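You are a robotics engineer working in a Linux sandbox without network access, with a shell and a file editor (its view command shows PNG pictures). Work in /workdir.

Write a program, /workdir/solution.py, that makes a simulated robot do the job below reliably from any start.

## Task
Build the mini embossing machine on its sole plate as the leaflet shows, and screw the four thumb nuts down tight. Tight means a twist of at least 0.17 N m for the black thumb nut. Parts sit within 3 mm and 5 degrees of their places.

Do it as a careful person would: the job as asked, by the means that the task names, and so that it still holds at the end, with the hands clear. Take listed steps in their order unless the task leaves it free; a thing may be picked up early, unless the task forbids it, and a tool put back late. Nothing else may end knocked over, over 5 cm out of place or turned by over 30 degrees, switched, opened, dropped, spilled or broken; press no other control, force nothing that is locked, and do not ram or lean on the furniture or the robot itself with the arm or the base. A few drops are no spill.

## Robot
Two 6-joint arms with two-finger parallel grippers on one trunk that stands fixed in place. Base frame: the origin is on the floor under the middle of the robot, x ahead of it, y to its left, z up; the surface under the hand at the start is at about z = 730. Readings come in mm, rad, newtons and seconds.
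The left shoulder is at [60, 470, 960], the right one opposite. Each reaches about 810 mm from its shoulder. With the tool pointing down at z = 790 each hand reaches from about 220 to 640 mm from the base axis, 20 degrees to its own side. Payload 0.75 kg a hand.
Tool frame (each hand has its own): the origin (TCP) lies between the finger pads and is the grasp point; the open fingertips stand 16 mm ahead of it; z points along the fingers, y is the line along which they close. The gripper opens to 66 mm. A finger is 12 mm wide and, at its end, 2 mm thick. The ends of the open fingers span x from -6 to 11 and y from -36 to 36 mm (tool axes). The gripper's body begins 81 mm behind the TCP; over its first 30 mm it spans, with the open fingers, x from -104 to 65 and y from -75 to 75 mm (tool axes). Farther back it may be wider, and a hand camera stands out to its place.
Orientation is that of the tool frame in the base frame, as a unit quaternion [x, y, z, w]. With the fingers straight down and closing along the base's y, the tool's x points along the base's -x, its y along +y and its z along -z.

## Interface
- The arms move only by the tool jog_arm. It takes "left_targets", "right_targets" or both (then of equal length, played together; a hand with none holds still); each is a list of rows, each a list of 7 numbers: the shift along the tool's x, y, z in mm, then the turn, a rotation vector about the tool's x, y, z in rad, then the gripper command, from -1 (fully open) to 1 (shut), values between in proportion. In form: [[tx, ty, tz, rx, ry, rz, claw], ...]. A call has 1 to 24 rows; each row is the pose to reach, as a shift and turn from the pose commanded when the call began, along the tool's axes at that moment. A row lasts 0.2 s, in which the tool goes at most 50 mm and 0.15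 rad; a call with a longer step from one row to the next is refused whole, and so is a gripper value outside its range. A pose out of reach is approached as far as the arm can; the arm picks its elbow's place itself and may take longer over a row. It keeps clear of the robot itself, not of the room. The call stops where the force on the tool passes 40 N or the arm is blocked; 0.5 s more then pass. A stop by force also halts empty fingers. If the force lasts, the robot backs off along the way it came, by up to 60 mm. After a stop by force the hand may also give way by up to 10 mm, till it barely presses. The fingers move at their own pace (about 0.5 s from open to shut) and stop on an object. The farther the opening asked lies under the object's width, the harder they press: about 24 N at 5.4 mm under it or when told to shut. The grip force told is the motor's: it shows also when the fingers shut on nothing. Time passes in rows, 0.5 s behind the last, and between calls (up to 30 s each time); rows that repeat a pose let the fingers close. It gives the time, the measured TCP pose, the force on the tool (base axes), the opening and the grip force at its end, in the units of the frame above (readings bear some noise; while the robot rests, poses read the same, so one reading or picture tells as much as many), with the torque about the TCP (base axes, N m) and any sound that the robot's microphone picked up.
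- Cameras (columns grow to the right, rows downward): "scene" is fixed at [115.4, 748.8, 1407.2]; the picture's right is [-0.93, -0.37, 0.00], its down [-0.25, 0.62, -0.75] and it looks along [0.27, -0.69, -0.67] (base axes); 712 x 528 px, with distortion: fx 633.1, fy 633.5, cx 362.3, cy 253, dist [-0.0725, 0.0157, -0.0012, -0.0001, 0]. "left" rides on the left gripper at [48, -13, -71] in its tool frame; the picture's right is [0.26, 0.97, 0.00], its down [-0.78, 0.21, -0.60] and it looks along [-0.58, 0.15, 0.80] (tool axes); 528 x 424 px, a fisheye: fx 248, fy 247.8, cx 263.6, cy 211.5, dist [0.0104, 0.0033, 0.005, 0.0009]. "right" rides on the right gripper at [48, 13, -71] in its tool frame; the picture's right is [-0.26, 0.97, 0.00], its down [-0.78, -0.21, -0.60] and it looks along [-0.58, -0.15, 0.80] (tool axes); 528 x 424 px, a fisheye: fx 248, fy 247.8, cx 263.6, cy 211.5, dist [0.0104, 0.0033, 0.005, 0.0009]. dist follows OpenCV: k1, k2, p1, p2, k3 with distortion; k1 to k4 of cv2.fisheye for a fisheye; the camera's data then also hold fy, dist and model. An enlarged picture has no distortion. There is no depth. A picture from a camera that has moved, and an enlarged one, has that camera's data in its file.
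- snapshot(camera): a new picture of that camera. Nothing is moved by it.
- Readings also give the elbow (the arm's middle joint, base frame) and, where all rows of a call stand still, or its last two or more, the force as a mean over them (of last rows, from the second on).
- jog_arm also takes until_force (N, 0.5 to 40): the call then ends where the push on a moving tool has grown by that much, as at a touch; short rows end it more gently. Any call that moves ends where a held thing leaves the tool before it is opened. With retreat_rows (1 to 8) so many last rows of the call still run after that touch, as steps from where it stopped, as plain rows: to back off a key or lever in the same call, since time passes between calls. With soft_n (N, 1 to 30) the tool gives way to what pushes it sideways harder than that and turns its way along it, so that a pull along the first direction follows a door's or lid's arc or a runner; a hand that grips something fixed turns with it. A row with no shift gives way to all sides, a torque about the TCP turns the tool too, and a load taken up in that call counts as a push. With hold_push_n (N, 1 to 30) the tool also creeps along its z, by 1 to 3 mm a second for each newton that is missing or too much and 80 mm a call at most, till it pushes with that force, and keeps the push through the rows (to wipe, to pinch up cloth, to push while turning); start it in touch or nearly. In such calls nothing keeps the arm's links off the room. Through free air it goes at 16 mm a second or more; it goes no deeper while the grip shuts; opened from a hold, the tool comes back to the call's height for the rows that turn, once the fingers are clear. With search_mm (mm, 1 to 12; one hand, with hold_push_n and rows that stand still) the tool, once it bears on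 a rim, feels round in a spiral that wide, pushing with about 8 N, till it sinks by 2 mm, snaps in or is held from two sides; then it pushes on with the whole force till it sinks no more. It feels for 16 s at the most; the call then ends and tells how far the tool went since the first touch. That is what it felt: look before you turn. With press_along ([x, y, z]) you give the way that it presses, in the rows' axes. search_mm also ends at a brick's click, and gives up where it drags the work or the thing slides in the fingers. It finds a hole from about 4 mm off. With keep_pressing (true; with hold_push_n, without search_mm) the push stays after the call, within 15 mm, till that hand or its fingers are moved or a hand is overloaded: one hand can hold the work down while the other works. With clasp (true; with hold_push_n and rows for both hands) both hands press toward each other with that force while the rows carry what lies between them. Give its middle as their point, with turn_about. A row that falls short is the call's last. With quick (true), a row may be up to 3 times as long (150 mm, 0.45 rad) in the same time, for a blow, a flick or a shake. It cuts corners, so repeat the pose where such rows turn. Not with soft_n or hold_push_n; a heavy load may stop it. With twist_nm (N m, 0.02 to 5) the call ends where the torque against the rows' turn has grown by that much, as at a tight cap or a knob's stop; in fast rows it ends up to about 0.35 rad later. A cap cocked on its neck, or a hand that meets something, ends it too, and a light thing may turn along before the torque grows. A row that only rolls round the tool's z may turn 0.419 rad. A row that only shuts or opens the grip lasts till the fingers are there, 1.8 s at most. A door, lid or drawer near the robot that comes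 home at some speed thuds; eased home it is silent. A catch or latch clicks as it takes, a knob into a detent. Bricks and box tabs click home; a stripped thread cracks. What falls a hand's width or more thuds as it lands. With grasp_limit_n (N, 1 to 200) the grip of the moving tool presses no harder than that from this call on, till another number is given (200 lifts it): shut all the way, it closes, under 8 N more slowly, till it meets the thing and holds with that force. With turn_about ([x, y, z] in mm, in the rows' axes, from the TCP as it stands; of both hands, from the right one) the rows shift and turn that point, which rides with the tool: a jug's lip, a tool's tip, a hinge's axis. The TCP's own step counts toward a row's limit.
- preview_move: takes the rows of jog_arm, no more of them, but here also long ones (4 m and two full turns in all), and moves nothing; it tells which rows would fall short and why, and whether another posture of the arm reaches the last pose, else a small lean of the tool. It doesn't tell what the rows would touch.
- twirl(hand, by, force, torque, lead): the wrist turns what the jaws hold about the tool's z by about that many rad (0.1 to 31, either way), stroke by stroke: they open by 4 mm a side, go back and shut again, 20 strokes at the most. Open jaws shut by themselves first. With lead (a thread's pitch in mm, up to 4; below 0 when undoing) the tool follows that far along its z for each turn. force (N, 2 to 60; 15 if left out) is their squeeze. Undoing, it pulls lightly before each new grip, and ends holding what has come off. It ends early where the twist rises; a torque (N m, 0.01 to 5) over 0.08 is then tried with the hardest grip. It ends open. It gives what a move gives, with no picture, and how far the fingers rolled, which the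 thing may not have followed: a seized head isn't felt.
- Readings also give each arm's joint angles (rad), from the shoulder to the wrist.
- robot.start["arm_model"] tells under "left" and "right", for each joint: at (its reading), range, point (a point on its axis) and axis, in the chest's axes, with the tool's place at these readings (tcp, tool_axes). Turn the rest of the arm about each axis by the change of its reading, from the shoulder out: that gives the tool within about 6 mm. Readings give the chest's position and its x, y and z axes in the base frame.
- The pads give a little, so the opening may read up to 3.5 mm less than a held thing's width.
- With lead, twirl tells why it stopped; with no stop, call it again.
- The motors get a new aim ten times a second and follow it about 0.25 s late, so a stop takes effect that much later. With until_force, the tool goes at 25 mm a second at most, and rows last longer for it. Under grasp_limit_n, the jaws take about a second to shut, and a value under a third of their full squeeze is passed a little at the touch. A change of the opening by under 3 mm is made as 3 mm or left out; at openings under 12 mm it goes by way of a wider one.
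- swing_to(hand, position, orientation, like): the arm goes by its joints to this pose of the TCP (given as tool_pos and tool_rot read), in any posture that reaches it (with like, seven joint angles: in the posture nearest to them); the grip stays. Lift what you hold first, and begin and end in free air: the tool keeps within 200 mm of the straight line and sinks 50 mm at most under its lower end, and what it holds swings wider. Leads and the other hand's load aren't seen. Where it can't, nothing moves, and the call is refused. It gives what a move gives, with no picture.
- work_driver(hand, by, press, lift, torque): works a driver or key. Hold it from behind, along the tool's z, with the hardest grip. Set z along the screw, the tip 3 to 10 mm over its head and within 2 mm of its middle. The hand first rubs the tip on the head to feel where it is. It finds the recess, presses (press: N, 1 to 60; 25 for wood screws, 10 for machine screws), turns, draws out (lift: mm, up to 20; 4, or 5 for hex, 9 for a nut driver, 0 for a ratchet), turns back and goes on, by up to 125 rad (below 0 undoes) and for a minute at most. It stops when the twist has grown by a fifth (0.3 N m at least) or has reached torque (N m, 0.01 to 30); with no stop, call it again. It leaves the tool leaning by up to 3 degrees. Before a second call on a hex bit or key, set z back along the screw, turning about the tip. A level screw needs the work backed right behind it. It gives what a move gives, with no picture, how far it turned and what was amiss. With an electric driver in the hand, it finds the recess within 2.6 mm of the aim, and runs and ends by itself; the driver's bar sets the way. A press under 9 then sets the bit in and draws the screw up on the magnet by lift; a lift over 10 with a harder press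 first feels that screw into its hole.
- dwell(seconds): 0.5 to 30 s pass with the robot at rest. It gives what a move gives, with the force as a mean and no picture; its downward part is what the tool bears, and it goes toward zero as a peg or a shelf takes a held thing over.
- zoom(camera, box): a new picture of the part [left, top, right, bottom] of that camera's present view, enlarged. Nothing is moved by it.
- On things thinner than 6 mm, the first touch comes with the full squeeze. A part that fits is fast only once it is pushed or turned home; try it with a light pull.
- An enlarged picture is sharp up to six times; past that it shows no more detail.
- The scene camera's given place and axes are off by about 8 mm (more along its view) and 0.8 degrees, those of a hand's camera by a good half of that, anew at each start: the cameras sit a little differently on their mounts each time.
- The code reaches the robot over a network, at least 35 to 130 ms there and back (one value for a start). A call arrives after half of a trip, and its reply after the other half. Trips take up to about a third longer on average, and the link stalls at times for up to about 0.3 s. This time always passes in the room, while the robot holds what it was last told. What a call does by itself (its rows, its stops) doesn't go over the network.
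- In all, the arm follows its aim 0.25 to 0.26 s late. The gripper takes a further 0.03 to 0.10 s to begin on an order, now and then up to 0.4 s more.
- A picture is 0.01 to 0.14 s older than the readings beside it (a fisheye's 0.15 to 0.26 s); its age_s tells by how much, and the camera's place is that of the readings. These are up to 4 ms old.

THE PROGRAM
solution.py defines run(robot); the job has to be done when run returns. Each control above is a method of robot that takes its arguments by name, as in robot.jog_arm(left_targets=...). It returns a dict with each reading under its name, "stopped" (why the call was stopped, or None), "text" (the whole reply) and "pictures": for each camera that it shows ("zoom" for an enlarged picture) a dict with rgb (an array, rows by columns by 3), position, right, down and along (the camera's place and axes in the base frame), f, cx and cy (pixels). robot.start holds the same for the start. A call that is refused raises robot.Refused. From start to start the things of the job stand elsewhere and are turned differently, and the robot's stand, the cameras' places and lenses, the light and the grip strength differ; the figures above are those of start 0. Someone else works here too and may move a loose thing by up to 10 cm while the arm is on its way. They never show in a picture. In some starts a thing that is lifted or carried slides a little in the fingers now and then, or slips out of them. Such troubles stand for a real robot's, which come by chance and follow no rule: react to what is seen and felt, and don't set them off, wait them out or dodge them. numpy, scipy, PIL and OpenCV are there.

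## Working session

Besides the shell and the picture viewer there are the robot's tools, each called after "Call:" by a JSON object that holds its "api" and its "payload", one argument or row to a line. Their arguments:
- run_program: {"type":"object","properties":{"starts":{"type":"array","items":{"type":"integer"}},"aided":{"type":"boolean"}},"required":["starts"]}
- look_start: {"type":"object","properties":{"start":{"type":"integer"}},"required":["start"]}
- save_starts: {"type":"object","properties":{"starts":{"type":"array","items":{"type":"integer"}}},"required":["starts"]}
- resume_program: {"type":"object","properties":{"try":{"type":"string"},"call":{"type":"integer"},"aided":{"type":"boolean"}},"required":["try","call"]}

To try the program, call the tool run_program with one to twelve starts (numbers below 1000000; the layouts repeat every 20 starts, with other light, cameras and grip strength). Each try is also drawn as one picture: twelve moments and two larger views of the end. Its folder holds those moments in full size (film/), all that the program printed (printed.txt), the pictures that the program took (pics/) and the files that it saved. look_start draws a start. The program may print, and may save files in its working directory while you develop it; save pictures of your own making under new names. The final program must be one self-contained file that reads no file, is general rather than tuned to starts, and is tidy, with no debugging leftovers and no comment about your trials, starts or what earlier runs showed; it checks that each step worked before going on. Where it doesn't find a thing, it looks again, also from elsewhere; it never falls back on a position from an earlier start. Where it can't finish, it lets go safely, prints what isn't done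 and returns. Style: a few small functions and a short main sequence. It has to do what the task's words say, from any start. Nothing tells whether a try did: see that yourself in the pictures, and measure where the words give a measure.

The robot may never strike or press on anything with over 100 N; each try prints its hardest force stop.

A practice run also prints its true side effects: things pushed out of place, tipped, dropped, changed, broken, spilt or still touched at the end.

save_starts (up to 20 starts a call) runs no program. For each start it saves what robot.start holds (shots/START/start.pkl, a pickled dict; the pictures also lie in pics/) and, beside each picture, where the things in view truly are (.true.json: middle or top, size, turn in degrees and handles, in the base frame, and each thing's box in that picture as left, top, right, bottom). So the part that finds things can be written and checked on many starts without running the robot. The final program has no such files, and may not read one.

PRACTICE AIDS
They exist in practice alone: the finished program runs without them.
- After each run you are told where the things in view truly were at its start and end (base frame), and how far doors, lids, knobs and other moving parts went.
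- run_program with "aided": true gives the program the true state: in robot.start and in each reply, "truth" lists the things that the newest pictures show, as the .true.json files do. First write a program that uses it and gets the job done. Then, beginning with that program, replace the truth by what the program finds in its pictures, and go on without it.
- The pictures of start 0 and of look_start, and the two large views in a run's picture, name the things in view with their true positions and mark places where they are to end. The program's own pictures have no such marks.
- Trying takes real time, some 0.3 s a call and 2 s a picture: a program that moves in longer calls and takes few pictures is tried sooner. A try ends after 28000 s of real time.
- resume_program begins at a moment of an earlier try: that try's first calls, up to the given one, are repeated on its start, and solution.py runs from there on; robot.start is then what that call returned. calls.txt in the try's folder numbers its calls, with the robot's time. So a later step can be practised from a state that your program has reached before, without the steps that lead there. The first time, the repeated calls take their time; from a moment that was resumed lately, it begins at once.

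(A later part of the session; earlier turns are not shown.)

```bash
cd /workdir; cat src/c_pictures.py src/e_finding.py src/f_fitting.py; cat mock.py; cat show.py; cat solution.py; ls runs | tail -20
```

```text
# ---------------------------------------------------------------- pictures

class Picture:
    """A hand camera's picture, with the camera's pose in the world."""

    def __init__(self, data, camera):
        self.rgb, self.camera, self.blockers = np.asarray(data['rgb']), camera, []
        self.focal = np.array([data['f'], data.get('fy', data['f'])])
        self.centre = np.array([data['cx'], data['cy']])
        self.fisheye = np.r_[1, data['dist']][::-1] if data.get('model') == 'fisheye' else None

    def project(self, points):
        local = apply(inv(self.camera), points)
        if self.fisheye is None:
            return local[..., :2] / np.maximum(local[..., 2:], 1e-3) * self.focal + self.centre
        angle = np.arctan2(norm(local[..., :2], axis=-1, keepdims=True), local[..., 2:])
        return unit(local[..., :2]) * angle * np.polyval(self.fisheye, angle ** 2) * self.focal + self.centre

    def rays(self, pixels):
        """Directions in the camera's frame."""
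        flat = (pixels - self.centre) / self.focal
        angle = radius = norm(flat, axis=-1, keepdims=True)
        if self.fisheye is None:
            angle = np.arctan(radius)
        else:
            for _ in range(5):
                angle = radius / np.polyval(self.fisheye, angle ** 2)
        return np.concatenate([unit(flat) * np.sin(angle), np.cos(angle)], -1)

    def on_level(self, pixels, height):
        """The world points at that height which the pixels show."""
        rays, eye = self.rays(pixels) @ self.camera[:3, :3].T, self.camera[:3, 3]
        return eye + rays * (height - eye[2]) / np.minimum(rays[..., 2:], -1e-3)

    def tones(self):
        """The picture without its thin bright lines."""
        return blur(cv2.morphologyEx(blur(np.sqrt(self.rgb + np.float32(8)), .6), cv2.MORPH_OPEN, np.ones((5, 5))), .6)

    def grey(self):
        """The colour of the mat, from the greyish pixels where it should be."""
        pixels = lattice(*(np.arange(4, size, 8) for size in self.rgb.shape[1::-1]))
        colours = self.rgb[tuple(pixels.astype(int).T[::-1])].astype(float)
        mat = (ground(self.on_level(pixels, 0)) == 0) & (np.ptp(colours, axis=1) < .25 * colours.max(1)) & (colours.max(1) > 75)
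        return np.median(colours[mat], axis=0) if mat.sum() > 50 else np.full(3, np.median(colours))

    def shows(self, points):
        """Which points lie in the picture and aren't hidden by the fingers or other known things."""
        pixels = self.project(points)
        good = ((pixels >= 4) & (pixels < np.array(self.rgb.shape[1::-1]) - 5)).all(-1)
        for shape, place in self.blockers:
            back = inv(place)
            good[good] = ~shape.hides(apply(back, self.camera[:3, 3]), apply(back, points[good]), grow=.7)
        return good


def blur(image, sigma):
    return cv2.GaussianBlur(image, (0, 0), sigma)


def slope(image, dx, dy):
    return cv2.Sobel(image, cv2.CV_32F, dx, dy, ksize=3, scale=(dx + dy) / 8)


def grid_lines(picture):
    """Points on thin bright lines over grey, and the lines' directions there."""
    rgb = picture.rgb.astype(np.float32)
    grey = blur(np.log(rgb.mean(2) + 25), 1.1)
    gx, gy, xx, yy, xy = (slope(grey, *order) for order in ((1, 0), (0, 1), (2, 0), (0, 2), (1, 1)))
    weight = np.clip(np.hypot((xx - yy) / 2, xy) - (xx + yy) / 2, 0, .02) ** 2 / (np.hypot(yy - xx, 2 * xy) + 1e-9)
    angle = np.arctan2(blur(-2 * xy * weight, 2.5), blur((yy - xx) * weight, 2.5)) / 2
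    nx, ny = np.cos(angle), np.sin(angle)
    curve = xx * nx * nx + 2 * xy * nx * ny + yy * ny * ny
    offset = -(gx * nx + gy * ny) / np.minimum(curve, -1e-6)
    colour, smooth = blur(rgb, 2), blur(grey, 2.5)
    good = ((curve < -.003) & (abs(offset) * np.maximum(abs(nx), abs(ny)) < .5) & (colour.mean(2) > 45)
            & (colour[..., 0] < 1.2 * colour[..., 2]) & (colour[..., 0] > .7 * colour[..., 2])
            & (np.hypot(slope(smooth, 1, 0), slope(smooth, 0, 1)) < .015))
    _, labels, stats, _ = cv2.connectedComponentsWithStats(good.astype(np.uint8))
    good &= (stats[:, cv2.CC_STAT_AREA] >= 6)[labels]
    normals = np.c_[nx[good], ny[good]]
    return np.argwhere(good)[:, ::-1] + offset[good][:, None] * normals, normals[:, ::-1] * [1, -1]


def wrap(value, period=GRID):
    return (value + period / 2) % period - period / 2


def rough_camera(camera, rays, planes):
    """Turns the camera till the lines run along x or y, then shifts it till they fall on the grid."""
    turn, each = camera[:3, :3], np.arange(len(rays))
    for scale in (.15, .12, .1, .07, .05, .04, .03, .03):
        normals, sight = planes @ turn.T, rays @ turn.T
        errors = normals[:, :2] / np.sqrt(1 - sight[:, :2] ** 2)
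        along = abs(errors).argmin(1)
        weight = 1 / (1 + (errors[each, along] / scale) ** 2) ** 2
        jacobian = np.cross(normals, np.eye(3)[along]) / np.sqrt(1 - sight[each, along, None] ** 2)
        step = np.linalg.solve(jacobian.T * weight @ jacobian + 2 * np.eye(3), jacobian.T * weight @ errors[each, along])
        turn = pose(turn=-step)[:3, :3] @ turn
    heights, best = camera[2, 3] + np.arange(-35, 35, 1.), (-1, camera)
    for tilt in pose(turn=lattice((-.03, 0, .03), (-.03, 0, .03), (0,)))[:, :3, :3]:
        sight = rays @ (tilt @ turn).T
        waves = np.exp(-2j * np.pi / GRID * np.outer(heights, sight[each, 1 - along] / sight[:, 2]).astype(np.float32))
        sums = waves @ ((weight * sight[:, 2] ** 4)[:, None] * np.eye(2)[1 - along])
        k = abs(sums).sum(1).argmax()
        if abs(sums[k]).sum() > best[0]:
            found = pose([*camera[:2, 3] + wrap(-np.angle(sums[k]) * GRID / 2 / np.pi - camera[:2, 3]), heights[k]])
            found[:3, :3] = tilt @ turn
            best = abs(sums[k]).sum(), found
    return best[1]


def fit_grid(picture, rough):
    """Corrects the picture's camera pose by the mat's grid. Tells how many line points agree."""
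    pixels, directions = grid_lines(picture)
    reach = 60 if rough else 3
    spots = picture.on_level(pixels, 0)
    keep = (norm(spots - picture.camera[:3, 3], axis=1) < 2.2 * picture.camera[2, 3]) & (
        (spots[:, :2] > BOARD[0] + 10 - reach) & (spots[:, :2] < BOARD[1] - 10 + reach)).all(1)
    if keep.sum() < 60:
        return 0
    rays = picture.rays(pixels[keep])
    planes = unit(np.cross(rays, picture.rays(pixels[keep] + directions[keep])))
    camera = rough_camera(picture.camera, rays, planes) if rough else picture.camera
    skew = (planes @ camera[:3, :3].T)[:, :2]
    axis, straight = np.eye(3)[abs(skew).argmax(1)], abs(skew).min(1) < .2
    prior, moved = np.diag(1 / np.repeat((10, .1) if rough else (1, .004), 3) ** 2), np.zeros(6)
    for scale in (5, 4, 3, 2, 1.5, 1.2, .8, .5, .5, .5)[0 if rough else 2:]:
        sight = rays @ camera[:3, :3].T
        length = camera[2, 3] / -sight[:, 2:]
        across = axis - Z * (axis * sight).sum(1, keepdims=True) / sight[:, 2:]
        zoom = picture.focal[0] / (length * norm(across, axis=1, keepdims=True))
        errors = wrap(((camera[:3, 3] + sight * length) * axis).sum(1)) * zoom[:, 0]
        jacobian = np.c_[across, np.cross(sight * length, across)] * zoom
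        weight = straight / (1 + (errors / scale) ** 2) ** 2
        step = -np.linalg.solve(jacobian.T * weight @ jacobian + prior, jacobian.T * weight @ errors + prior @ moved)
        moved += step
        camera = pose(camera[:3, 3] + step[:3], step[3:]) @ pose(-camera[:3, 3]) @ camera
    agree = int((weight > .25).sum())
    if agree < max(60, .45 * straight.sum()):
        return 0
    picture.camera = camera
    return agree


# ---------------------------------------------------------------- finding things

def edge_maps(rgb, slack):
    """For eight directions, how clearly an edge runs that way near each pixel. Thin bright lines don't count."""
    image = blur(cv2.morphologyEx(blur(np.sqrt(rgb + np.float32(8)), .5), cv2.MORPH_OPEN, np.ones((3, 3))), .6)
    gx, gy = slope(image, 1, 0), slope(image, 0, 1)
    xx, yy, xy = (gx * gx).sum(2), (gy * gy).sum(2), (gx * gy).sum(2)
    rise, direction, maps = np.hypot(xx - yy, 2 * xy), np.arctan2(2 * xy, xx - yy), []
    for angle in np.arange(8) * np.pi / 8:
        across = np.array([round(np.cos(angle)), -round(np.sin(angle))])
        crest = (rise >= np.roll(rise, across, (0, 1))) & (rise >= np.roll(rise, -across, (0, 1)))
        clear = crest * rise / (rise + .12) * np.clip(-2.5 * np.cos(direction - 2 * angle) - 1.3, 0, 1)
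        maps.append(blur(cv2.dilate(clear.astype(np.float32), np.ones((slack, slack))), .6))
    return np.array(maps)


def find_plate(picture):
    """The grid crossing on which the sole plate stands, if the picture shows it."""
    maps, eye = edge_maps(picture.rgb, 5), picture.camera[:3, 3]
    crossings = np.round(eye / GRID) * GRID * [1, 1, 0] + GRID * lattice(range(-10, 11), range(-10, 11), (0,))
    index = PLATE.edges(300 * Z)
    index = index[PLATE.middles[index, 2] < 11]
    pixels, ends = (picture.project(crossings[:, None] + PLATE.middles[index] + k * PLATE.steps[index]) for k in (0, 1))
    bins = np.round(np.arctan2(*(ends - pixels).T[::-1]).T * 8 / np.pi).astype(int) % 8
    seen = ((pixels >= 0) & (pixels < np.array(maps.shape[:0:-1]) - 1)).all(-1)
    u, v = (pixels.round().astype(int) * seen[..., None]).transpose(2, 0, 1)
    scores = (maps[bins, v, u] * seen).mean(1)
    second, best = np.sort(scores)[-2:]
    return crossings[scores.argmax()] if best > .45 and best > 1.25 * second else None


def calibrate(arm):
    """Finds the sole plate, makes it the origin, and learns the arm's errors from a round of views."""
    sign = np.sign(arm.shoulder[1])
    for spot in ((0, 30), (50, -50), (-50, 110), (60, 60), (-60, -50), (0, 180), (0, -130)):
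        if arm.view([spot[0], sign * spot[1], 0], 250):
            picture = arm.snapshot()
            plate = find_plate(picture) if fit_grid(picture, rough=True) else None
            if plate is not None:
                break
    else:
        raise Trouble(f'the {arm.side} camera does not find the sole plate')
    arm.expected[:3] -= plate
    arm.errors = arm.expected.copy()
    arm.fixes = [(arm.joints, pose(-plate) @ picture.camera)]
    for spot in ((-110, 60), (0, 140), (-80, 250), (40, 260), (-110, 150), (-40, 60), (-20, 200), (-100, 220), (0, 100)):
        arm.calibrate(afresh=True)
        if len(arm.fixes) == 7:
            return
        if arm.view([spot[0], sign * spot[1], 0], 250, unlike=[joints for joints, _ in arm.fixes]):
            picture = arm.snapshot()
            if fit_grid(picture, rough=True):
                arm.fixes.append((arm.joints, picture.camera))
    raise Trouble(f'the {arm.side} camera does not see the grid')


Match = collections.namedtuple('Match', 'evidence share place')
LYING = np.diag([5, 5, .3, .002, .002, .15])
FREE = np.diag([5, 5, 8, .15, .15, .15])


def find_edges(picture, shape, place, reach):
    """For the shape's visible edge pieces: where they are, their normals and lengths in the picture,
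    and how far off and how clear the best edge within reach (pixels) is."""
    index = shape.edges(apply(inv(place), picture.camera[:3, 3]))
    points = apply(place, shape.middles[index])
    pixels = picture.project(points)
    along = picture.project(points + shape.steps[index] @ place[:3, :3].T) - pixels
    good = picture.shows(points) & (norm(along, axis=1) > .5)
    if good.sum() < 8:
        return None
    points, pixels, along = points[good], pixels[good], along[good]
    normals, offsets = unit(along)[:, ::-1] * [1, -1], np.arange(-reach - 2, reach + 3)
    spots = (pixels[:, None, None] + normals[:, None, None] * offsets[:, None, None]
             + along[:, None, None] * np.linspace(-.4, .4, 5)[:, None]).astype(np.float32).reshape(len(points), -1, 2)
    values = cv2.remap(picture.tones, spots, None, cv2.INTER_LINEAR, borderMode=cv2.BORDER_REPLICATE)
    values = values.reshape(len(points), -1, 5, 3).mean(2)
    rise = np.where(shape.thin[index[good], None], 3 * (values[:, 2:] + values[:, :-2] - 2 * values[:, 1:-1]).sum(2).clip(0),
                    norm(values[:, 2:] - values[:, :-2], axis=2))
    before, here, after = rise[:, :-2], rise[:, 1:-1], rise[:, 2:]
    peak = (here > before) & (here >= after)
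    offsets = offsets[2:-2] + peak * .5 * (before - after) / np.minimum(before - 2 * here + after, -1e-6)
    clear = peak * np.tanh((here / .45) ** 2)
    best = np.arange(len(points)), (clear * here ** .25 * np.exp(-(offsets / reach) ** 2)).argmax(1)
    return points, normals, norm(along, axis=1), offsets[best], clear[best], shape.drawn[index[good]]


def fit(picture, shape, start, spread, reaches=(12, 8, 6, 4, 3, 3)):
    """Moves a shape from its start pose till its edges lie on the picture's. The spread (6 x n) holds the likely
    shifts and turns about the shape's middle, in world axes. Gives the pose and the share of edges borne out."""
    middle, moved, place = apply(start, shape.middle), np.zeros(spread.shape[1]), start
    for reach in reaches:
        found = find_edges(picture, shape, place, reach)
        if found is None:
            return Match(-1e3, 0, start)
        points, normals, lengths, offsets, clear, drawn = found
        pixels = picture.project(points)
        slopes = np.stack([((picture.project(points + .1 * axis) - pixels) * normals).sum(1) * 10 for axis in (X, Y, Z)], 1)
        jacobian, step = np.c_[slopes, np.cross(points - apply(place, shape.middle), slopes)] @ spread, 0 * moved
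        for _ in range(6):
            errors = offsets - jacobian @ step
            weight = clear * lengths.clip(max=12) / 12 / (1 + (errors / reach * 2.5) ** 2) ** 2 * (3 / reach) ** 2
            step += np.linalg.solve(jacobian.T * weight @ jacobian + np.eye(len(step)), jacobian.T * weight @ errors - moved - step)
        moved += step
        place = pose(middle + spread[:3] @ moved, spread[3:] @ moved) @ pose(-middle) @ start
    across, along = (abs(((pixels[:, None] - pixels) * way).sum(2)) for way in (normals, normals[:, ::-1] * [1, -1]))
    crowd = (np.exp(-(across / 2.5) ** 2) * (1 - along / lengths).clip(0)).sum(1)
    lengths = lengths / crowd * norm(middle - picture.camera[:3, 3]) / picture.focal[0]
    borne = (clear * np.exp(-(errors / 2) ** 2)) @ lengths
    return Match(borne - np.where(drawn, .25, .4) @ lengths, borne / lengths.sum(), place)


def colour_maps(rgb, grey):
    """How well colours suit each paint, from 0 to 1, given the colour of the mat."""
    r, g, b = np.moveaxis(np.log((rgb + 4.) / (grey + 4.)), -1, 0)
    warmth, light = r - b, (r + g + b) / 3
    rules = {'teal': -warmth - .25, 'orange': np.minimum(warmth - .5, 2 * (r - g - .27)),
             'cream': np.minimum(.33 - abs(warmth - .08), light + .6), 'steel': .35 - abs(warmth),
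             'black': np.minimum(.45 - abs(warmth), -.25 - light), 'wood': np.minimum(warmth - .17, light + .8)}
    return {name: np.clip(.5 + 5 * rule, 0, 1) for name, rule in rules.items()}


class Plan:
    """A picture redrawn as if from straight above."""

    def __init__(self, picture, middle, half, step):
        self.eye, self.step, self.corner = picture.camera[:3, 3], step, middle[:2] - half
        size = int(2 * half / step)
        self.spots = np.dstack([np.indices((size, size)).T * step + self.corner, np.zeros((size, size))])
        pixels = picture.project(self.spots).astype(np.float32)
        self.rgb = cv2.remap(blur(picture.rgb, max(.5, step * picture.focal[0] / self.eye[2] / 2.5)), pixels, None, cv2.INTER_LINEAR)
        seen = picture.shows(self.spots[1::3, 1::3].reshape(-1, 3)).astype(np.float32)
        self.seen = cv2.resize(seen.reshape(int(len(seen) ** .5), -1), (size, size)) > .9
        self.edges = np.where(self.seen, edge_maps(self.rgb, 3), np.float32(.25))
        self.colours = colour_maps(blur(self.rgb.astype(np.float32), 1), picture.grey)

    def guesses(self, kind, count):
        """The poses at which the outline of a kind of part, seen from above, fits best."""
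        found, size = [], len(self.rgb)
        for rest in kind.found_in:
            index = kind.shape.edges(apply(inv(rest), 1e4 * Z))
            points, steps = apply(rest, kind.shape.middles[index]), kind.shape.steps[index] @ rest[:3, :3].T
            height = np.median(points[:, 2])
            keep = (abs(points[:, 2] - height) < 8) & (norm(steps[:, :2], axis=1) > .7) & ~kind.shape.drawn[index]
            points, steps = points[keep], steps[keep]
            scale = self.eye[2] / (self.eye[2] - height + 5) / self.step
            reach = int(norm(points[:, :2], axis=1).max() * scale) + 2
            edges = [np.pad(edges, reach, constant_values=.25) for edges in self.edges]
            paint = np.pad(np.where(self.seen, self.colours[kind.colour], .5).astype(np.float32), reach, constant_values=.5)
            best, yaws = np.zeros((size, size), np.float32), np.zeros((size, size))
            for yaw in np.arange(0, 180, 6 if reach * self.step > 25 else 20):
                turned, run = apply(spin(Z, yaw), points)[:, :2] * scale, apply(spin(Z, yaw), steps)
                bins = np.round(np.arctan2(run[:, 1], run[:, 0]) * 8 / np.pi).astype(int) % 8
                score = sum(edges[k][v:v + size, u:u + size] for k, (u, v) in zip(bins, turned.round().astype(int) + reach))
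                inner = (turned[::4] * .6).round().astype(int) + reach
                score *= sum(paint[v:v + size, u:u + size] for u, v in inner) / len(inner) / len(bins)
                yaws[score > best], best = yaw, np.maximum(best, score)
            peaks = np.argwhere((best == cv2.dilate(best, np.ones((9, 9)))) & (best > .3) & self.seen)
            for v, u in sorted(peaks, key=lambda peak: -best[tuple(peak)])[:count]:
                spots = [self.eye + (self.spots[v, u] - self.eye) * (1 - (height + level) / self.eye[2]) - height * Z
                         for level in (0, TABLE)]
                spot = spots[int(ground(spots[0]) < 0)]
                found.append((best[v, u], pose(spot, np.radians(yaws[v, u]) * Z) @ rest))
        return sorted(found, key=lambda guess: -guess[0])


def paint(picture, kind, place):
    """How well the colour at a pose suits a kind of part, from 0 to 1."""
    points = apply(place, (kind.shape.skin[::3] + kind.shape.middle * .25) / 1.25)
    pixels = picture.project(points)[picture.shows(points)].round().astype(int)
    colours = picture.rgb[pixels[:, 1], pixels[:, 0]]
    return colour_maps(colours, picture.grey)[kind.colour].mean() if len(colours) > len(points) / 3 else 0


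def ways_to_lie(kind, rest, spot):
    """Poses in which a part may rest at a spot: flat on the mat or the table, or leaning off the board's edge."""
    inside, ways = np.r_[spot[:2] - BOARD[0], BOARD[1] - spot[:2]], [(0, ground(spot))]
    if abs(inside.min()) < 15 + norm(kind.shape.corners - kind.shape.middle, axis=1).max():
        ways = [(0, 0), *((tilt, TABLE) for tilt in (0, 12, 22, 32)[:4 if kind.tips else 1])]
    for tilt, level in ways:
        poses = combos(spin([-Y, X, Y, -X][inside.argmin()], tilt), spin(Z, np.arange(0, 360, 15 if kind is NUT else 5)), rest)
        sunk = apply(poses, kind.shape.corners)[..., 2].min(1) * (tilt > 0)
        yield from np.split(pose((level - sunk)[:, None] * Z) @ poses, 4)


def sweep(picture, kind, spot, reach=14):
    """Slides the outline of a part, resting in each of its ways, over the picture near a spot. Gives the best poses."""
    shape, eye, pixel = kind.shape, picture.camera[:3, 3], picture.project(spot)
    shrink = (.8 if kind is NUT else 1.5) * picture.focal[0] / norm(spot - eye)
    small = cv2.resize(picture.rgb, None, fx=1 / shrink, fy=1 / shrink, interpolation=cv2.INTER_AREA)
    seen = picture.shows(picture.on_level((lattice(*map(range, small.shape[:2]))[:, ::-1] + .5) * shrink, spot[2]))
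    painted = cv2.dilate(colour_maps(small, picture.grey)[kind.colour], np.ones((3, 3)))
    maps = np.pad((edge_maps(small, 2) * (.3 + .7 * painted) - .25) * seen.reshape(small.shape[:2]), [(0, 0)] + [(2 * reach + 1,) * 2] * 2)
    windows = np.lib.stride_tricks.sliding_window_view(maps, (2 * reach + 1,) * 2, axis=(1, 2))

    def slide(place):
        middle = apply(place, shape.middle)
        place = pose(picture.on_level(pixel, middle[2]) - middle) @ place
        index = shape.edges(apply(inv(place), eye))
        index = index[~shape.drawn[index] | (kind is NUT)]
        index = index[::len(index) // 70 + 1]
        a, b = (picture.project(apply(place, shape.middles[index] + k * shape.steps[index])) / shrink for k in (0, 1))
        bins = np.round(np.arctan2(*(b - a).T[::-1]) * 8 / np.pi).astype(int) % 8
        u, v = (a.astype(int) + reach + 1).clip(0, np.array(windows.shape[2:0:-1]) - 1).T
        score = np.tensordot(norm(b - a, axis=1) / norm(b - a, axis=1).sum(), windows[bins, v, u], 1)
        shift = (np.array(np.unravel_index(score.argmax(), score.shape)[::-1]) - reach) * shrink
        return score.max(), pose(picture.on_level(pixel + shift, middle[2]) - picture.on_level(pixel, middle[2])) @ place

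    for k, rest in enumerate(kind.found_in):
        found = [max(map(slide, poses), key=lambda entry: entry[0]) for poses in ways_to_lie(kind, rest, spot)]
        yield from (place for _, place in sorted(found, key=lambda entry: -entry[0])[:3 if k else 10])


def best_of(matches):
    return max(matches, key=lambda match: match.evidence)


def identify(picture, kind, spot, known=()):
    """The best match for a kind of part near a spot: lying flat in one of its ways, or else at a slant."""
    def refine(starts, spread):
        matches = [fit(picture, kind.shape, place, spread, (8, 6, 4, 3, 3)) for place in starts]
        return matches + [fit(picture, kind.shape, best_of(matches).place @ twin, spread, (5, 4, 3, 3)) for twin in kind.twins]

    flat = refine([*known, *sweep(picture, kind, spot)], LYING)
    best = best_of(flat)
    if kind.tips:
        slanted = best_of(refine([match.place for match in sorted(flat, key=lambda match: -match.evidence)[:12]], FREE))
        best = slanted if slanted.evidence > best.evidence + .6 * len(kind.shape.middles) ** .5 else best
    known = any(norm(apply(place, kind.shape.middle) - apply(best.place, kind.shape.middle)) < 6 for place in known)
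    colour = 1 if known else min(1, 1.5 * paint(picture, kind, best.place))
    return best._replace(share=best.share * colour * (1.1 if kind.colour == 'steel' else 1))
"""kinematic mock: whole flow on true layouts, checks limits and hand collisions"""
from t35 import *
import types
class Mock:
    class Refused(Exception): pass
    def __init__(s,b):
        s.b=b; s.t=0; s.n=0; s.cmd={a.side:a.read.copy() for a in b.arms}; s.w={a.side:66. for a in b.arms}; s.want=14; s.bad={}; s.last={}
    def jog_arm(s,**k):
        s.n+=1; s.t+=.6
        for a in s.b.arms:
            rows=k.get(a.side+'_targets')
            if not rows: continue
            rows=np.array(rows); assert len(rows)<=24; d=np.diff(rows[:,:6],axis=0,prepend=np.zeros((1,6)))
            assert norm(d[:,:3],axis=1).max()<=50 and norm(d[:,3:],axis=1).max()<=.15
            if 'search_mm' in k: rows[:,:3]=np.array(k['press_along'])*max(0,(a.tool@R.carry.held)[2,3]-10)
            Ts=s.cmd[a.side]@pose(rows[:,:3],rows[:,3:6]); s.cmd[a.side]=Ts[-1]; s.t+=.2*len(rows); o=(1-rows[-1,6])*33; s.w[a.side]=o if o>1 else s.want
            ob=s.b.obstacles(); W=pose(a.errors[:3])@Ts; tree=KDTree(ob)
            for T in W:
                if o>1 or len(a.load):
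                    c=clearance(T,s.w[a.side],ob) if not s.nut else 9; z=apply(T,hand_corners(s.w[a.side])); g=(z[:,2]-ground(z)).min()
                    if min(c,g+1)<0: s.bad.setdefault(s.tag+' hand',[]).append(round(float(min(c,g)),1))
                if a.slack(T[None])[0]<-.06: s.bad.setdefault(s.tag+' limit%d'%np.minimum(a.solve(T)-LIMITS[0],LIMITS[1]-a.solve(T)).argmin(),[]).append(round(float(a.slack(T[None])[0]),2))
        r={'stopped':None}
        if 'twist_nm' in k:
            s.strokes+=1
            if s.strokes>3: r['stopped']='torque'
        for a in s.b.arms:
            T=s.cmd[a.side]; r.update({a.side+'_tool_pos':T[:3,3]+a.shoulder,a.side+'_tool_rot':Rotation.from_matrix(T[:3,:3]).as_quat(),a.side+'_width':s.w[a.side],a.side+'_wrist_force':np.zeros(3),a.side+'_moment':np.zeros(3)})
        return r
m.PLAY=m.PLAY*1e-3; m.SHOULDER=m.SHOULDER*1e-3
m.Arm.look=lambda a:None; m.Arm.zoom=lambda a,*k:types.SimpleNamespace(blockers=[],camera=a.camera)
m.identify=lambda p,k,s,known=():Match(1,.9,known[0]); m.fit=lambda p,sh,T,*a:Match(1,.9,T)
pp=m.plan_pick; sd=m.screw_down
def plan(b,part,seats):
    r=pp(b,part,seats); R.tag=part.kind.name[:6]; R.moves+=1; R.nut=False
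    if r: R.want=r[3]-.5
    return r
def screw(*a): R.strokes=0; R.want=22.6; R.tag='screw'; R.nut=True; return sd(*a)
ins=m.Carry.insert
def insert(c,h): R.carry=c; return ins(c,h)
m.Carry.insert=insert; m.plan_pick=plan; m.screw_down=screw
for n in map(int,sys.argv[1:]):
    b=bench(n); R=Mock(b); R.moves=0; t=time.time()
    for a in b.arms: a.robot=R
    b.survey=lambda:None; b.scan=lambda *a,**k:None; m.Bench=lambda r:b
    m.run(R); m.Bench=Bench; print(n,'built',len(b.built),'moves',R.moves,'calls',R.n,'sim',round(R.t),'cpu',round(time.time()-t),{k:(len(v),min(v)) for k,v in R.bad.items()},flush=True)
"""show.py run:call[,call..] ... -> tmp/m.png with best fit drawn"""
import dev,sys; m=dev.load()
import cv2,numpy as np
from tools_montage import montage
ims=[];lab=[]
for a in sys.argv[1:]:
    run,calls=a.split(':'); L=dev.log(run)['pics']
    for c in calls.split(','):
        es=[e for e in L if e['tag']==c and 'place' in e] if not c[0].isdigit() else [e for e in L if int(c.split('-')[0])<=int(e['file'].split('_')[0])<=int(c.split('-')[-1])]
        for e in es:
            p=dev.picture(m,e); ims.append(dev.draw(m,p,[(k.shape,e['place']) for k in e.get('kind',[])])); lab.append(f"{run[4:]} {e['file']} {e['tag']} {e.get('share',0):.2f}")
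n=len(ims); cols=min(n,4 if n<9 else 5 if n<16 else 7)
montage(ims,'tmp/m.png',cols,min(1,1500/cols/528),lab)
import sys; sys.path.insert(0,'/workdir')
from devrun import *
run=full(seconds=6000,probing=True)
025_start41
025_start42
025_start44
025_start45
025_start47
025_start51
025_start55
025_start58
026_start0
026_start11
026_start2
026_start7
027_start63
027_start66
027_start68
027_start69
027_start72
027_start73
027_start77
027_start79
```

```bash
cd /workdir; for f in runs/02[2-7]*/log.txt; do grep -H 'SAY' $f | cut -c6-140; done | grep -v 'not where' | awk '{print}' | head -70
```

```text
022_start1/log.txt:[392 t=401] SAY Trying again: the teal bearing block does not sit in its place.
022_start1/log.txt:[483 t=514] SAY Trying again: the plain roller does not sit in its place.
022_start1/log.txt:[1526 t=2315] SAY A thumb nut may not be tight.
022_start11/log.txt:[321 t=419] SAY Trying again: the fingers missed the cream bearing block.
022_start11/log.txt:[326 t=426] SAY Trying again: no grasp takes the cream bearing block to its seat.
022_start11/log.txt:[331 t=435] SAY Trying again: no grasp takes the cream bearing block to its seat.
022_start11/log.txt:[336 t=445] SAY Trying again: no grasp takes the cream bearing block to its seat.
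022_start11/log.txt:[341 t=455] SAY Trying again: no grasp takes the cream bearing block to its seat.
022_start11/log.txt:[347 t=465] SAY Trying again: no grasp takes the cream bearing block to its seat.
022_start11/log.txt:[352 t=476] SAY Trying again: no grasp takes the cream bearing block to its seat.
022_start11/log.txt:[357 t=486] SAY Trying again: no grasp takes the cream bearing block to its seat.
022_start11/log.txt:[362 t=497] SAY Trying again: no grasp takes the cream bearing block to its seat.
022_start11/log.txt:[367 t=506] SAY Trying again: no grasp takes the cream bearing block to its seat.
022_start11/log.txt:[372 t=517] SAY Trying again: no grasp takes the cream bearing block to its seat.
022_start11/log.txt:[377 t=527] SAY Trying again: no grasp takes the cream bearing block to its seat.
022_start11/log.txt:[382 t=537] SAY Trying again: no grasp takes the cream bearing block to its seat.
022_start11/log.txt:[387 t=548] SAY Trying again: no grasp takes the cream bearing block to its seat.
022_start11/log.txt:[392 t=558] SAY Trying again: no grasp takes the cream bearing block to its seat.
022_start11/log.txt:[398 t=569] SAY Trying again: no grasp takes the cream bearing block to its seat.
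022_start11/log.txt:[398 t=569] SAY Stopped: the cream bearing block could not be built in. Not built in: cream bearing block, roller w
022_start15/log.txt:[285 t=393] SAY Trying again: the teal bearing block does not sit in its place.
022_start15/log.txt:[366 t=494] SAY Trying again: the teal bearing block does not go down.
022_start15/log.txt:[441 t=587] SAY Trying again: the teal bearing block does not go down.
022_start15/log.txt:[522 t=684] SAY Trying again: the teal bearing block does not go down.
022_start15/log.txt:[611 t=792] SAY Trying again: the teal bearing block does not go down.
022_start15/log.txt:[648 t=836] SAY Trying again: the teal bearing block does not sit in its place.
022_start15/log.txt:[728 t=933] SAY Trying again: the teal bearing block does not go down.
022_start15/log.txt:[807 t=1030] SAY Trying again: the teal bearing block does not go down.
022_start15/log.txt:[883 t=1122] SAY Trying again: the teal bearing block does not go down.
022_start15/log.txt:[964 t=1272] SAY Trying again: no teal bearing block is to be seen.
022_start15/log.txt:[1047 t=1430] SAY Trying again: no teal bearing block is to be seen.
022_start15/log.txt:[1127 t=1586] SAY Trying again: no teal bearing block is to be seen.
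022_start15/log.txt:[1127 t=1586] SAY Stopped: the teal bearing block could not be built in. Not built in: teal bearing block, plain ro
022_start18/log.txt:[257 t=280] SAY Trying again: the teal bearing block keeps moving in the fingers.
022_start18/log.txt:[377 t=441] SAY Trying again: the plain roller does not sit in its place.
022_start18/log.txt:[1136 t=1753] SAY Trying again: no grasp takes the thumb nut to its seat.
022_start18/log.txt:[1140 t=1760] SAY Trying again: no grasp takes the thumb nut to its seat.
022_start18/log.txt:[1144 t=1765] SAY Trying again: no grasp takes the thumb nut to its seat.
022_start18/log.txt:[1147 t=1770] SAY Trying again: no grasp takes the thumb nut to its seat.
022_start18/log.txt:[1151 t=1775] SAY Trying again: no grasp takes the thumb nut to its seat.
022_start18/log.txt:[1154 t=1780] SAY Trying again: no grasp takes the thumb nut to its seat.
022_start18/log.txt:[1158 t=1785] SAY Trying again: no grasp takes the thumb nut to its seat.
022_start18/log.txt:[1161 t=1790] SAY Trying again: no grasp takes the thumb nut to its seat.
022_start18/log.txt:[1165 t=1795] SAY Trying again: no grasp takes the thumb nut to its seat.
022_start18/log.txt:[1168 t=1800] SAY Trying again: no grasp takes the thumb nut to its seat.
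022_start18/log.txt:[1172 t=1805] SAY Trying again: no grasp takes the thumb nut to its seat.
022_start18/log.txt:[1175 t=1811] SAY Trying again: no grasp takes the thumb nut to its seat.
022_start18/log.txt:[1179 t=1816] SAY Trying again: no grasp takes the thumb nut to its seat.
022_start18/log.txt:[1182 t=1821] SAY Trying again: no grasp takes the thumb nut to its seat.
022_start18/log.txt:[1186 t=1826] SAY Trying again: no grasp takes the thumb nut to its seat.
022_start18/log.txt:[1189 t=1831] SAY Trying again: no grasp takes the thumb nut to its seat.
022_start18/log.txt:[1193 t=1836] SAY Trying again: no grasp takes the thumb nut to its seat.
022_start18/log.txt:[1196 t=1841] SAY Trying again: no grasp takes the thumb nut to its seat.
022_start18/log.txt:[1200 t=1846] SAY Trying again: no grasp takes the thumb nut to its seat.
022_start18/log.txt:[1203 t=1852] SAY Trying again: no grasp takes the thumb nut to its seat.
022_start18/log.txt:[1207 t=1857] SAY Trying again: no grasp takes the thumb nut to its seat.
022_start18/log.txt:[1210 t=1862] SAY Trying again: no grasp takes the thumb nut to its seat.
022_start18/log.txt:[1214 t=1867] SAY Trying again: no grasp takes the thumb nut to its seat.
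022_start18/log.txt:[1217 t=1872] SAY Trying again: no grasp takes the thumb nut to its seat.
022_start18/log.txt:[1221 t=1877] SAY Trying again: no grasp takes the thumb nut to its seat.
022_start18/log.txt:[1224 t=1882] SAY Trying again: no grasp takes the thumb nut to its seat.
022_start18/log.txt:[1228 t=1887] SAY Trying again: no grasp takes the thumb nut to its seat.
022_start18/log.txt:[1231 t=1892] SAY Trying again: no grasp takes the thumb nut to its seat.
022_start18/log.txt:[1235 t=1898] SAY Trying again: no grasp takes the thumb nut to its seat.
022_start18/log.txt:[1238 t=1903] SAY Trying again: no grasp takes the thumb nut to its seat.
022_start18/log.txt:[1238 t=1903] SAY Stopped: the thumb nut could not be built in. Not built in: thumb nut.
022_start4/log.txt:[193 t=223] SAY Trying again: the teal bearing block does not sit in its place.
022_start4/log.txt:[207 t=244] SAY Trying again: the teal bearing block slipped out of the fingers.
022_start4/log.txt:[280 t=337] SAY Trying again: the teal bearing block does not sit in its place.
022_start4/log.txt:[320 t=386] SAY Trying again: the teal bearing block does not sit in its place.
```

```bash
cd /workdir; for f in runs/02[3-7]*/log.txt; do grep -H 'SAY' $f | cut -c6-120; done | grep -v 'no grasp' | sed 's/\/log.txt//; s/SAY Trying again://' | head -90
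```

```text
025_start41:[537 t=752]  the thumb nut is not where it was seen.
025_start42:[203 t=207]  the teal bearing block is not where it was seen.
025_start42:[319 t=382]  the feed bed is not where it was seen.
025_start45:[541 t=790]  the thumb nut is not where it was seen.
025_start45:[671 t=950]  the thumb nut does not sit in its place.
025_start45:[759 t=1091]  the right arm met something on its way.
025_start45:[844 t=1226]  the right arm met something on its way.
025_start45:[933 t=1363]  the right arm met something on its way.
025_start45:[1023 t=1501]  the right arm met something on its way.
025_start45:[1108 t=1636]  the right arm met something on its way.
025_start45:[1193 t=1771]  the right arm met something on its way.
025_start45:[1282 t=1908]  the right arm met something on its way.
025_start45:[1503 t=2249]  no thumb nut is to be seen.
025_start45:[1592 t=2393]  no thumb nut is to be seen.
025_start45:[1684 t=2540]  no thumb nut is to be seen.
025_start45:[1773 t=2685]  no thumb nut is to be seen.
025_start45:[1859 t=2830]  no thumb nut is to be seen.
025_start45:[1947 t=2975]  no thumb nut is to be seen.
025_start45:[2038 t=3124]  no thumb nut is to be seen.
025_start45:[2126 t=3270]  no thumb nut is to be seen.
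025_start45:[2126 t=3270] SAY Stopped: the thumb nut could not be built in. Not built in: thumb nut.
025_start47:[125 t=141]  the fingers missed the teal bearing block.
025_start47:[287 t=385]  the feed bed is not where it was seen.
025_start47:[345 t=463]  the fingers missed the cream bearing block.
025_start47:[360 t=484]  the fingers missed the cream bearing block.
025_start47:[451 t=617]  the orange bearing block is not where it was seen.
025_start51:[126 t=124]  the teal bearing block is not where it was seen.
025_start55:[431 t=583]  the orange bearing block is not where it was seen.
025_start55:[609 t=829]  the thumb nut does not sit in its place.
025_start55:[906 t=1239]  the right arm met something on its way.
025_start55:[992 t=1365]  no thumb nut is to be seen.
025_start55:[1088 t=1506]  no thumb nut is to be seen.
025_start55:[1180 t=1648]  no thumb nut is to be seen.
025_start55:[1271 t=1792]  no thumb nut is to be seen.
025_start55:[1363 t=1935]  no thumb nut is to be seen.
025_start55:[1459 t=2080]  no thumb nut is to be seen.
025_start55:[1555 t=2224]  no thumb nut is to be seen.
025_start55:[1646 t=2364]  no thumb nut is to be seen.
025_start55:[1740 t=2510]  no thumb nut is to be seen.
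025_start55:[1827 t=2652]  no thumb nut is to be seen.
025_start55:[1921 t=2796]  no thumb nut is to be seen.
025_start55:[2008 t=2939]  no thumb nut is to be seen.
025_start55:[2099 t=3083]  no thumb nut is to be seen.
025_start55:[2190 t=3228]  no thumb nut is to be seen.
025_start55:[2279 t=3374]  no thumb nut is to be seen.
025_start55:[2279 t=3374] SAY Stopped: the thumb nut could not be built in. Not built in: thumb nut.
026_start11:[157 t=182]  the thumb nut does not sit in its place.
026_start11:[312 t=387]  the thumb nut does not sit in its place.
026_start11:[853 t=1125]  no thumb nut is to be seen.
026_start2:[231 t=251]  the thumb nut does not sit in its place.
026_start2:[330 t=371]  the left arm met something on its way.
026_start2:[377 t=443]  the fingers missed the thumb nut.
026_start2:[387 t=454]  the thumb nut is not where it was seen.
026_start2:[436 t=525]  the fingers missed the thumb nut.
026_start2:[463 t=554]  the thumb nut is not where it was seen.
026_start2:[607 t=737]  the fingers missed the thumb nut.
026_start2:[959 t=1158]  the thumb nut does not sit in its place.
026_start7:[229 t=268]  the thumb nut is not held in a way that gets it to its seat.
026_start7:[383 t=480]  the thumb nut does not sit in its place.
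026_start7:[549 t=696]  the thumb nut does not sit in its place.
026_start7:[708 t=902]  the thumb nut does not sit in its place.
026_start7:[833 t=1066]  the thumb nut does not sit in its place.
027_start63:[219 t=267]  the feed bed is not where it was seen.
027_start63:[474 t=638]  the orange bearing block slipped out of the fingers.
027_start63:[481 t=649]  the orange bearing block is not where it was seen.
027_start63:[485 t=655]  the orange bearing block is not where it was seen.
027_start63:[629 t=862]  the thumb nut does not sit in its place.
027_start63:[859 t=1294]  the thumb nut does not sit in its place.
027_start63:[1278 t=2036]  the thumb nut is not where it was seen.
027_start66:[346 t=451]  the cream bearing block slipped out of the fingers.
027_start66:[351 t=459]  the cream bearing block is not where it was seen.
027_start66:[686 t=879]  the cream bearing block is not where it was seen.
027_start66:[717 t=912] SAY Stopped: the cream bearing block could not be built in. Not built in: hood, ora
027_start68:[429 t=571]  the cream bearing block slipped out of the fingers.
027_start68:[434 t=580]  the cream bearing block is not where it was seen.
027_start68:[500 t=674]  the cream bearing block is not where it was seen.
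027_start68:[912 t=1214]  the thumb nut does not sit in its place.
027_start68:[972 t=1288]  the thumb nut does not sit in its place.
027_start69:[256 t=324]  the feed bed slipped out of the fingers.
027_start69:[451 t=585]  the hood slipped out of the fingers.
027_start73:[409 t=548]  the orange bearing block is not where it was seen.
027_start77:[282 t=317]  the plain roller is not where it was seen.
027_start77:[440 t=538]  the cream bearing block slipped out of the fingers.
027_start77:[445 t=546]  the cream bearing block is not where it was seen.
027_start77:[553 t=700]  the cream bearing block is not where it was seen.
027_start77:[622 t=784]  the cream bearing block is not where it was seen.
027_start77:[681 t=839] SAY Stopped: the cream bearing block could not be built in. Not built in: hood, ora
027_start79:[420 t=560]  the orange bearing block is not where it was seen.
```

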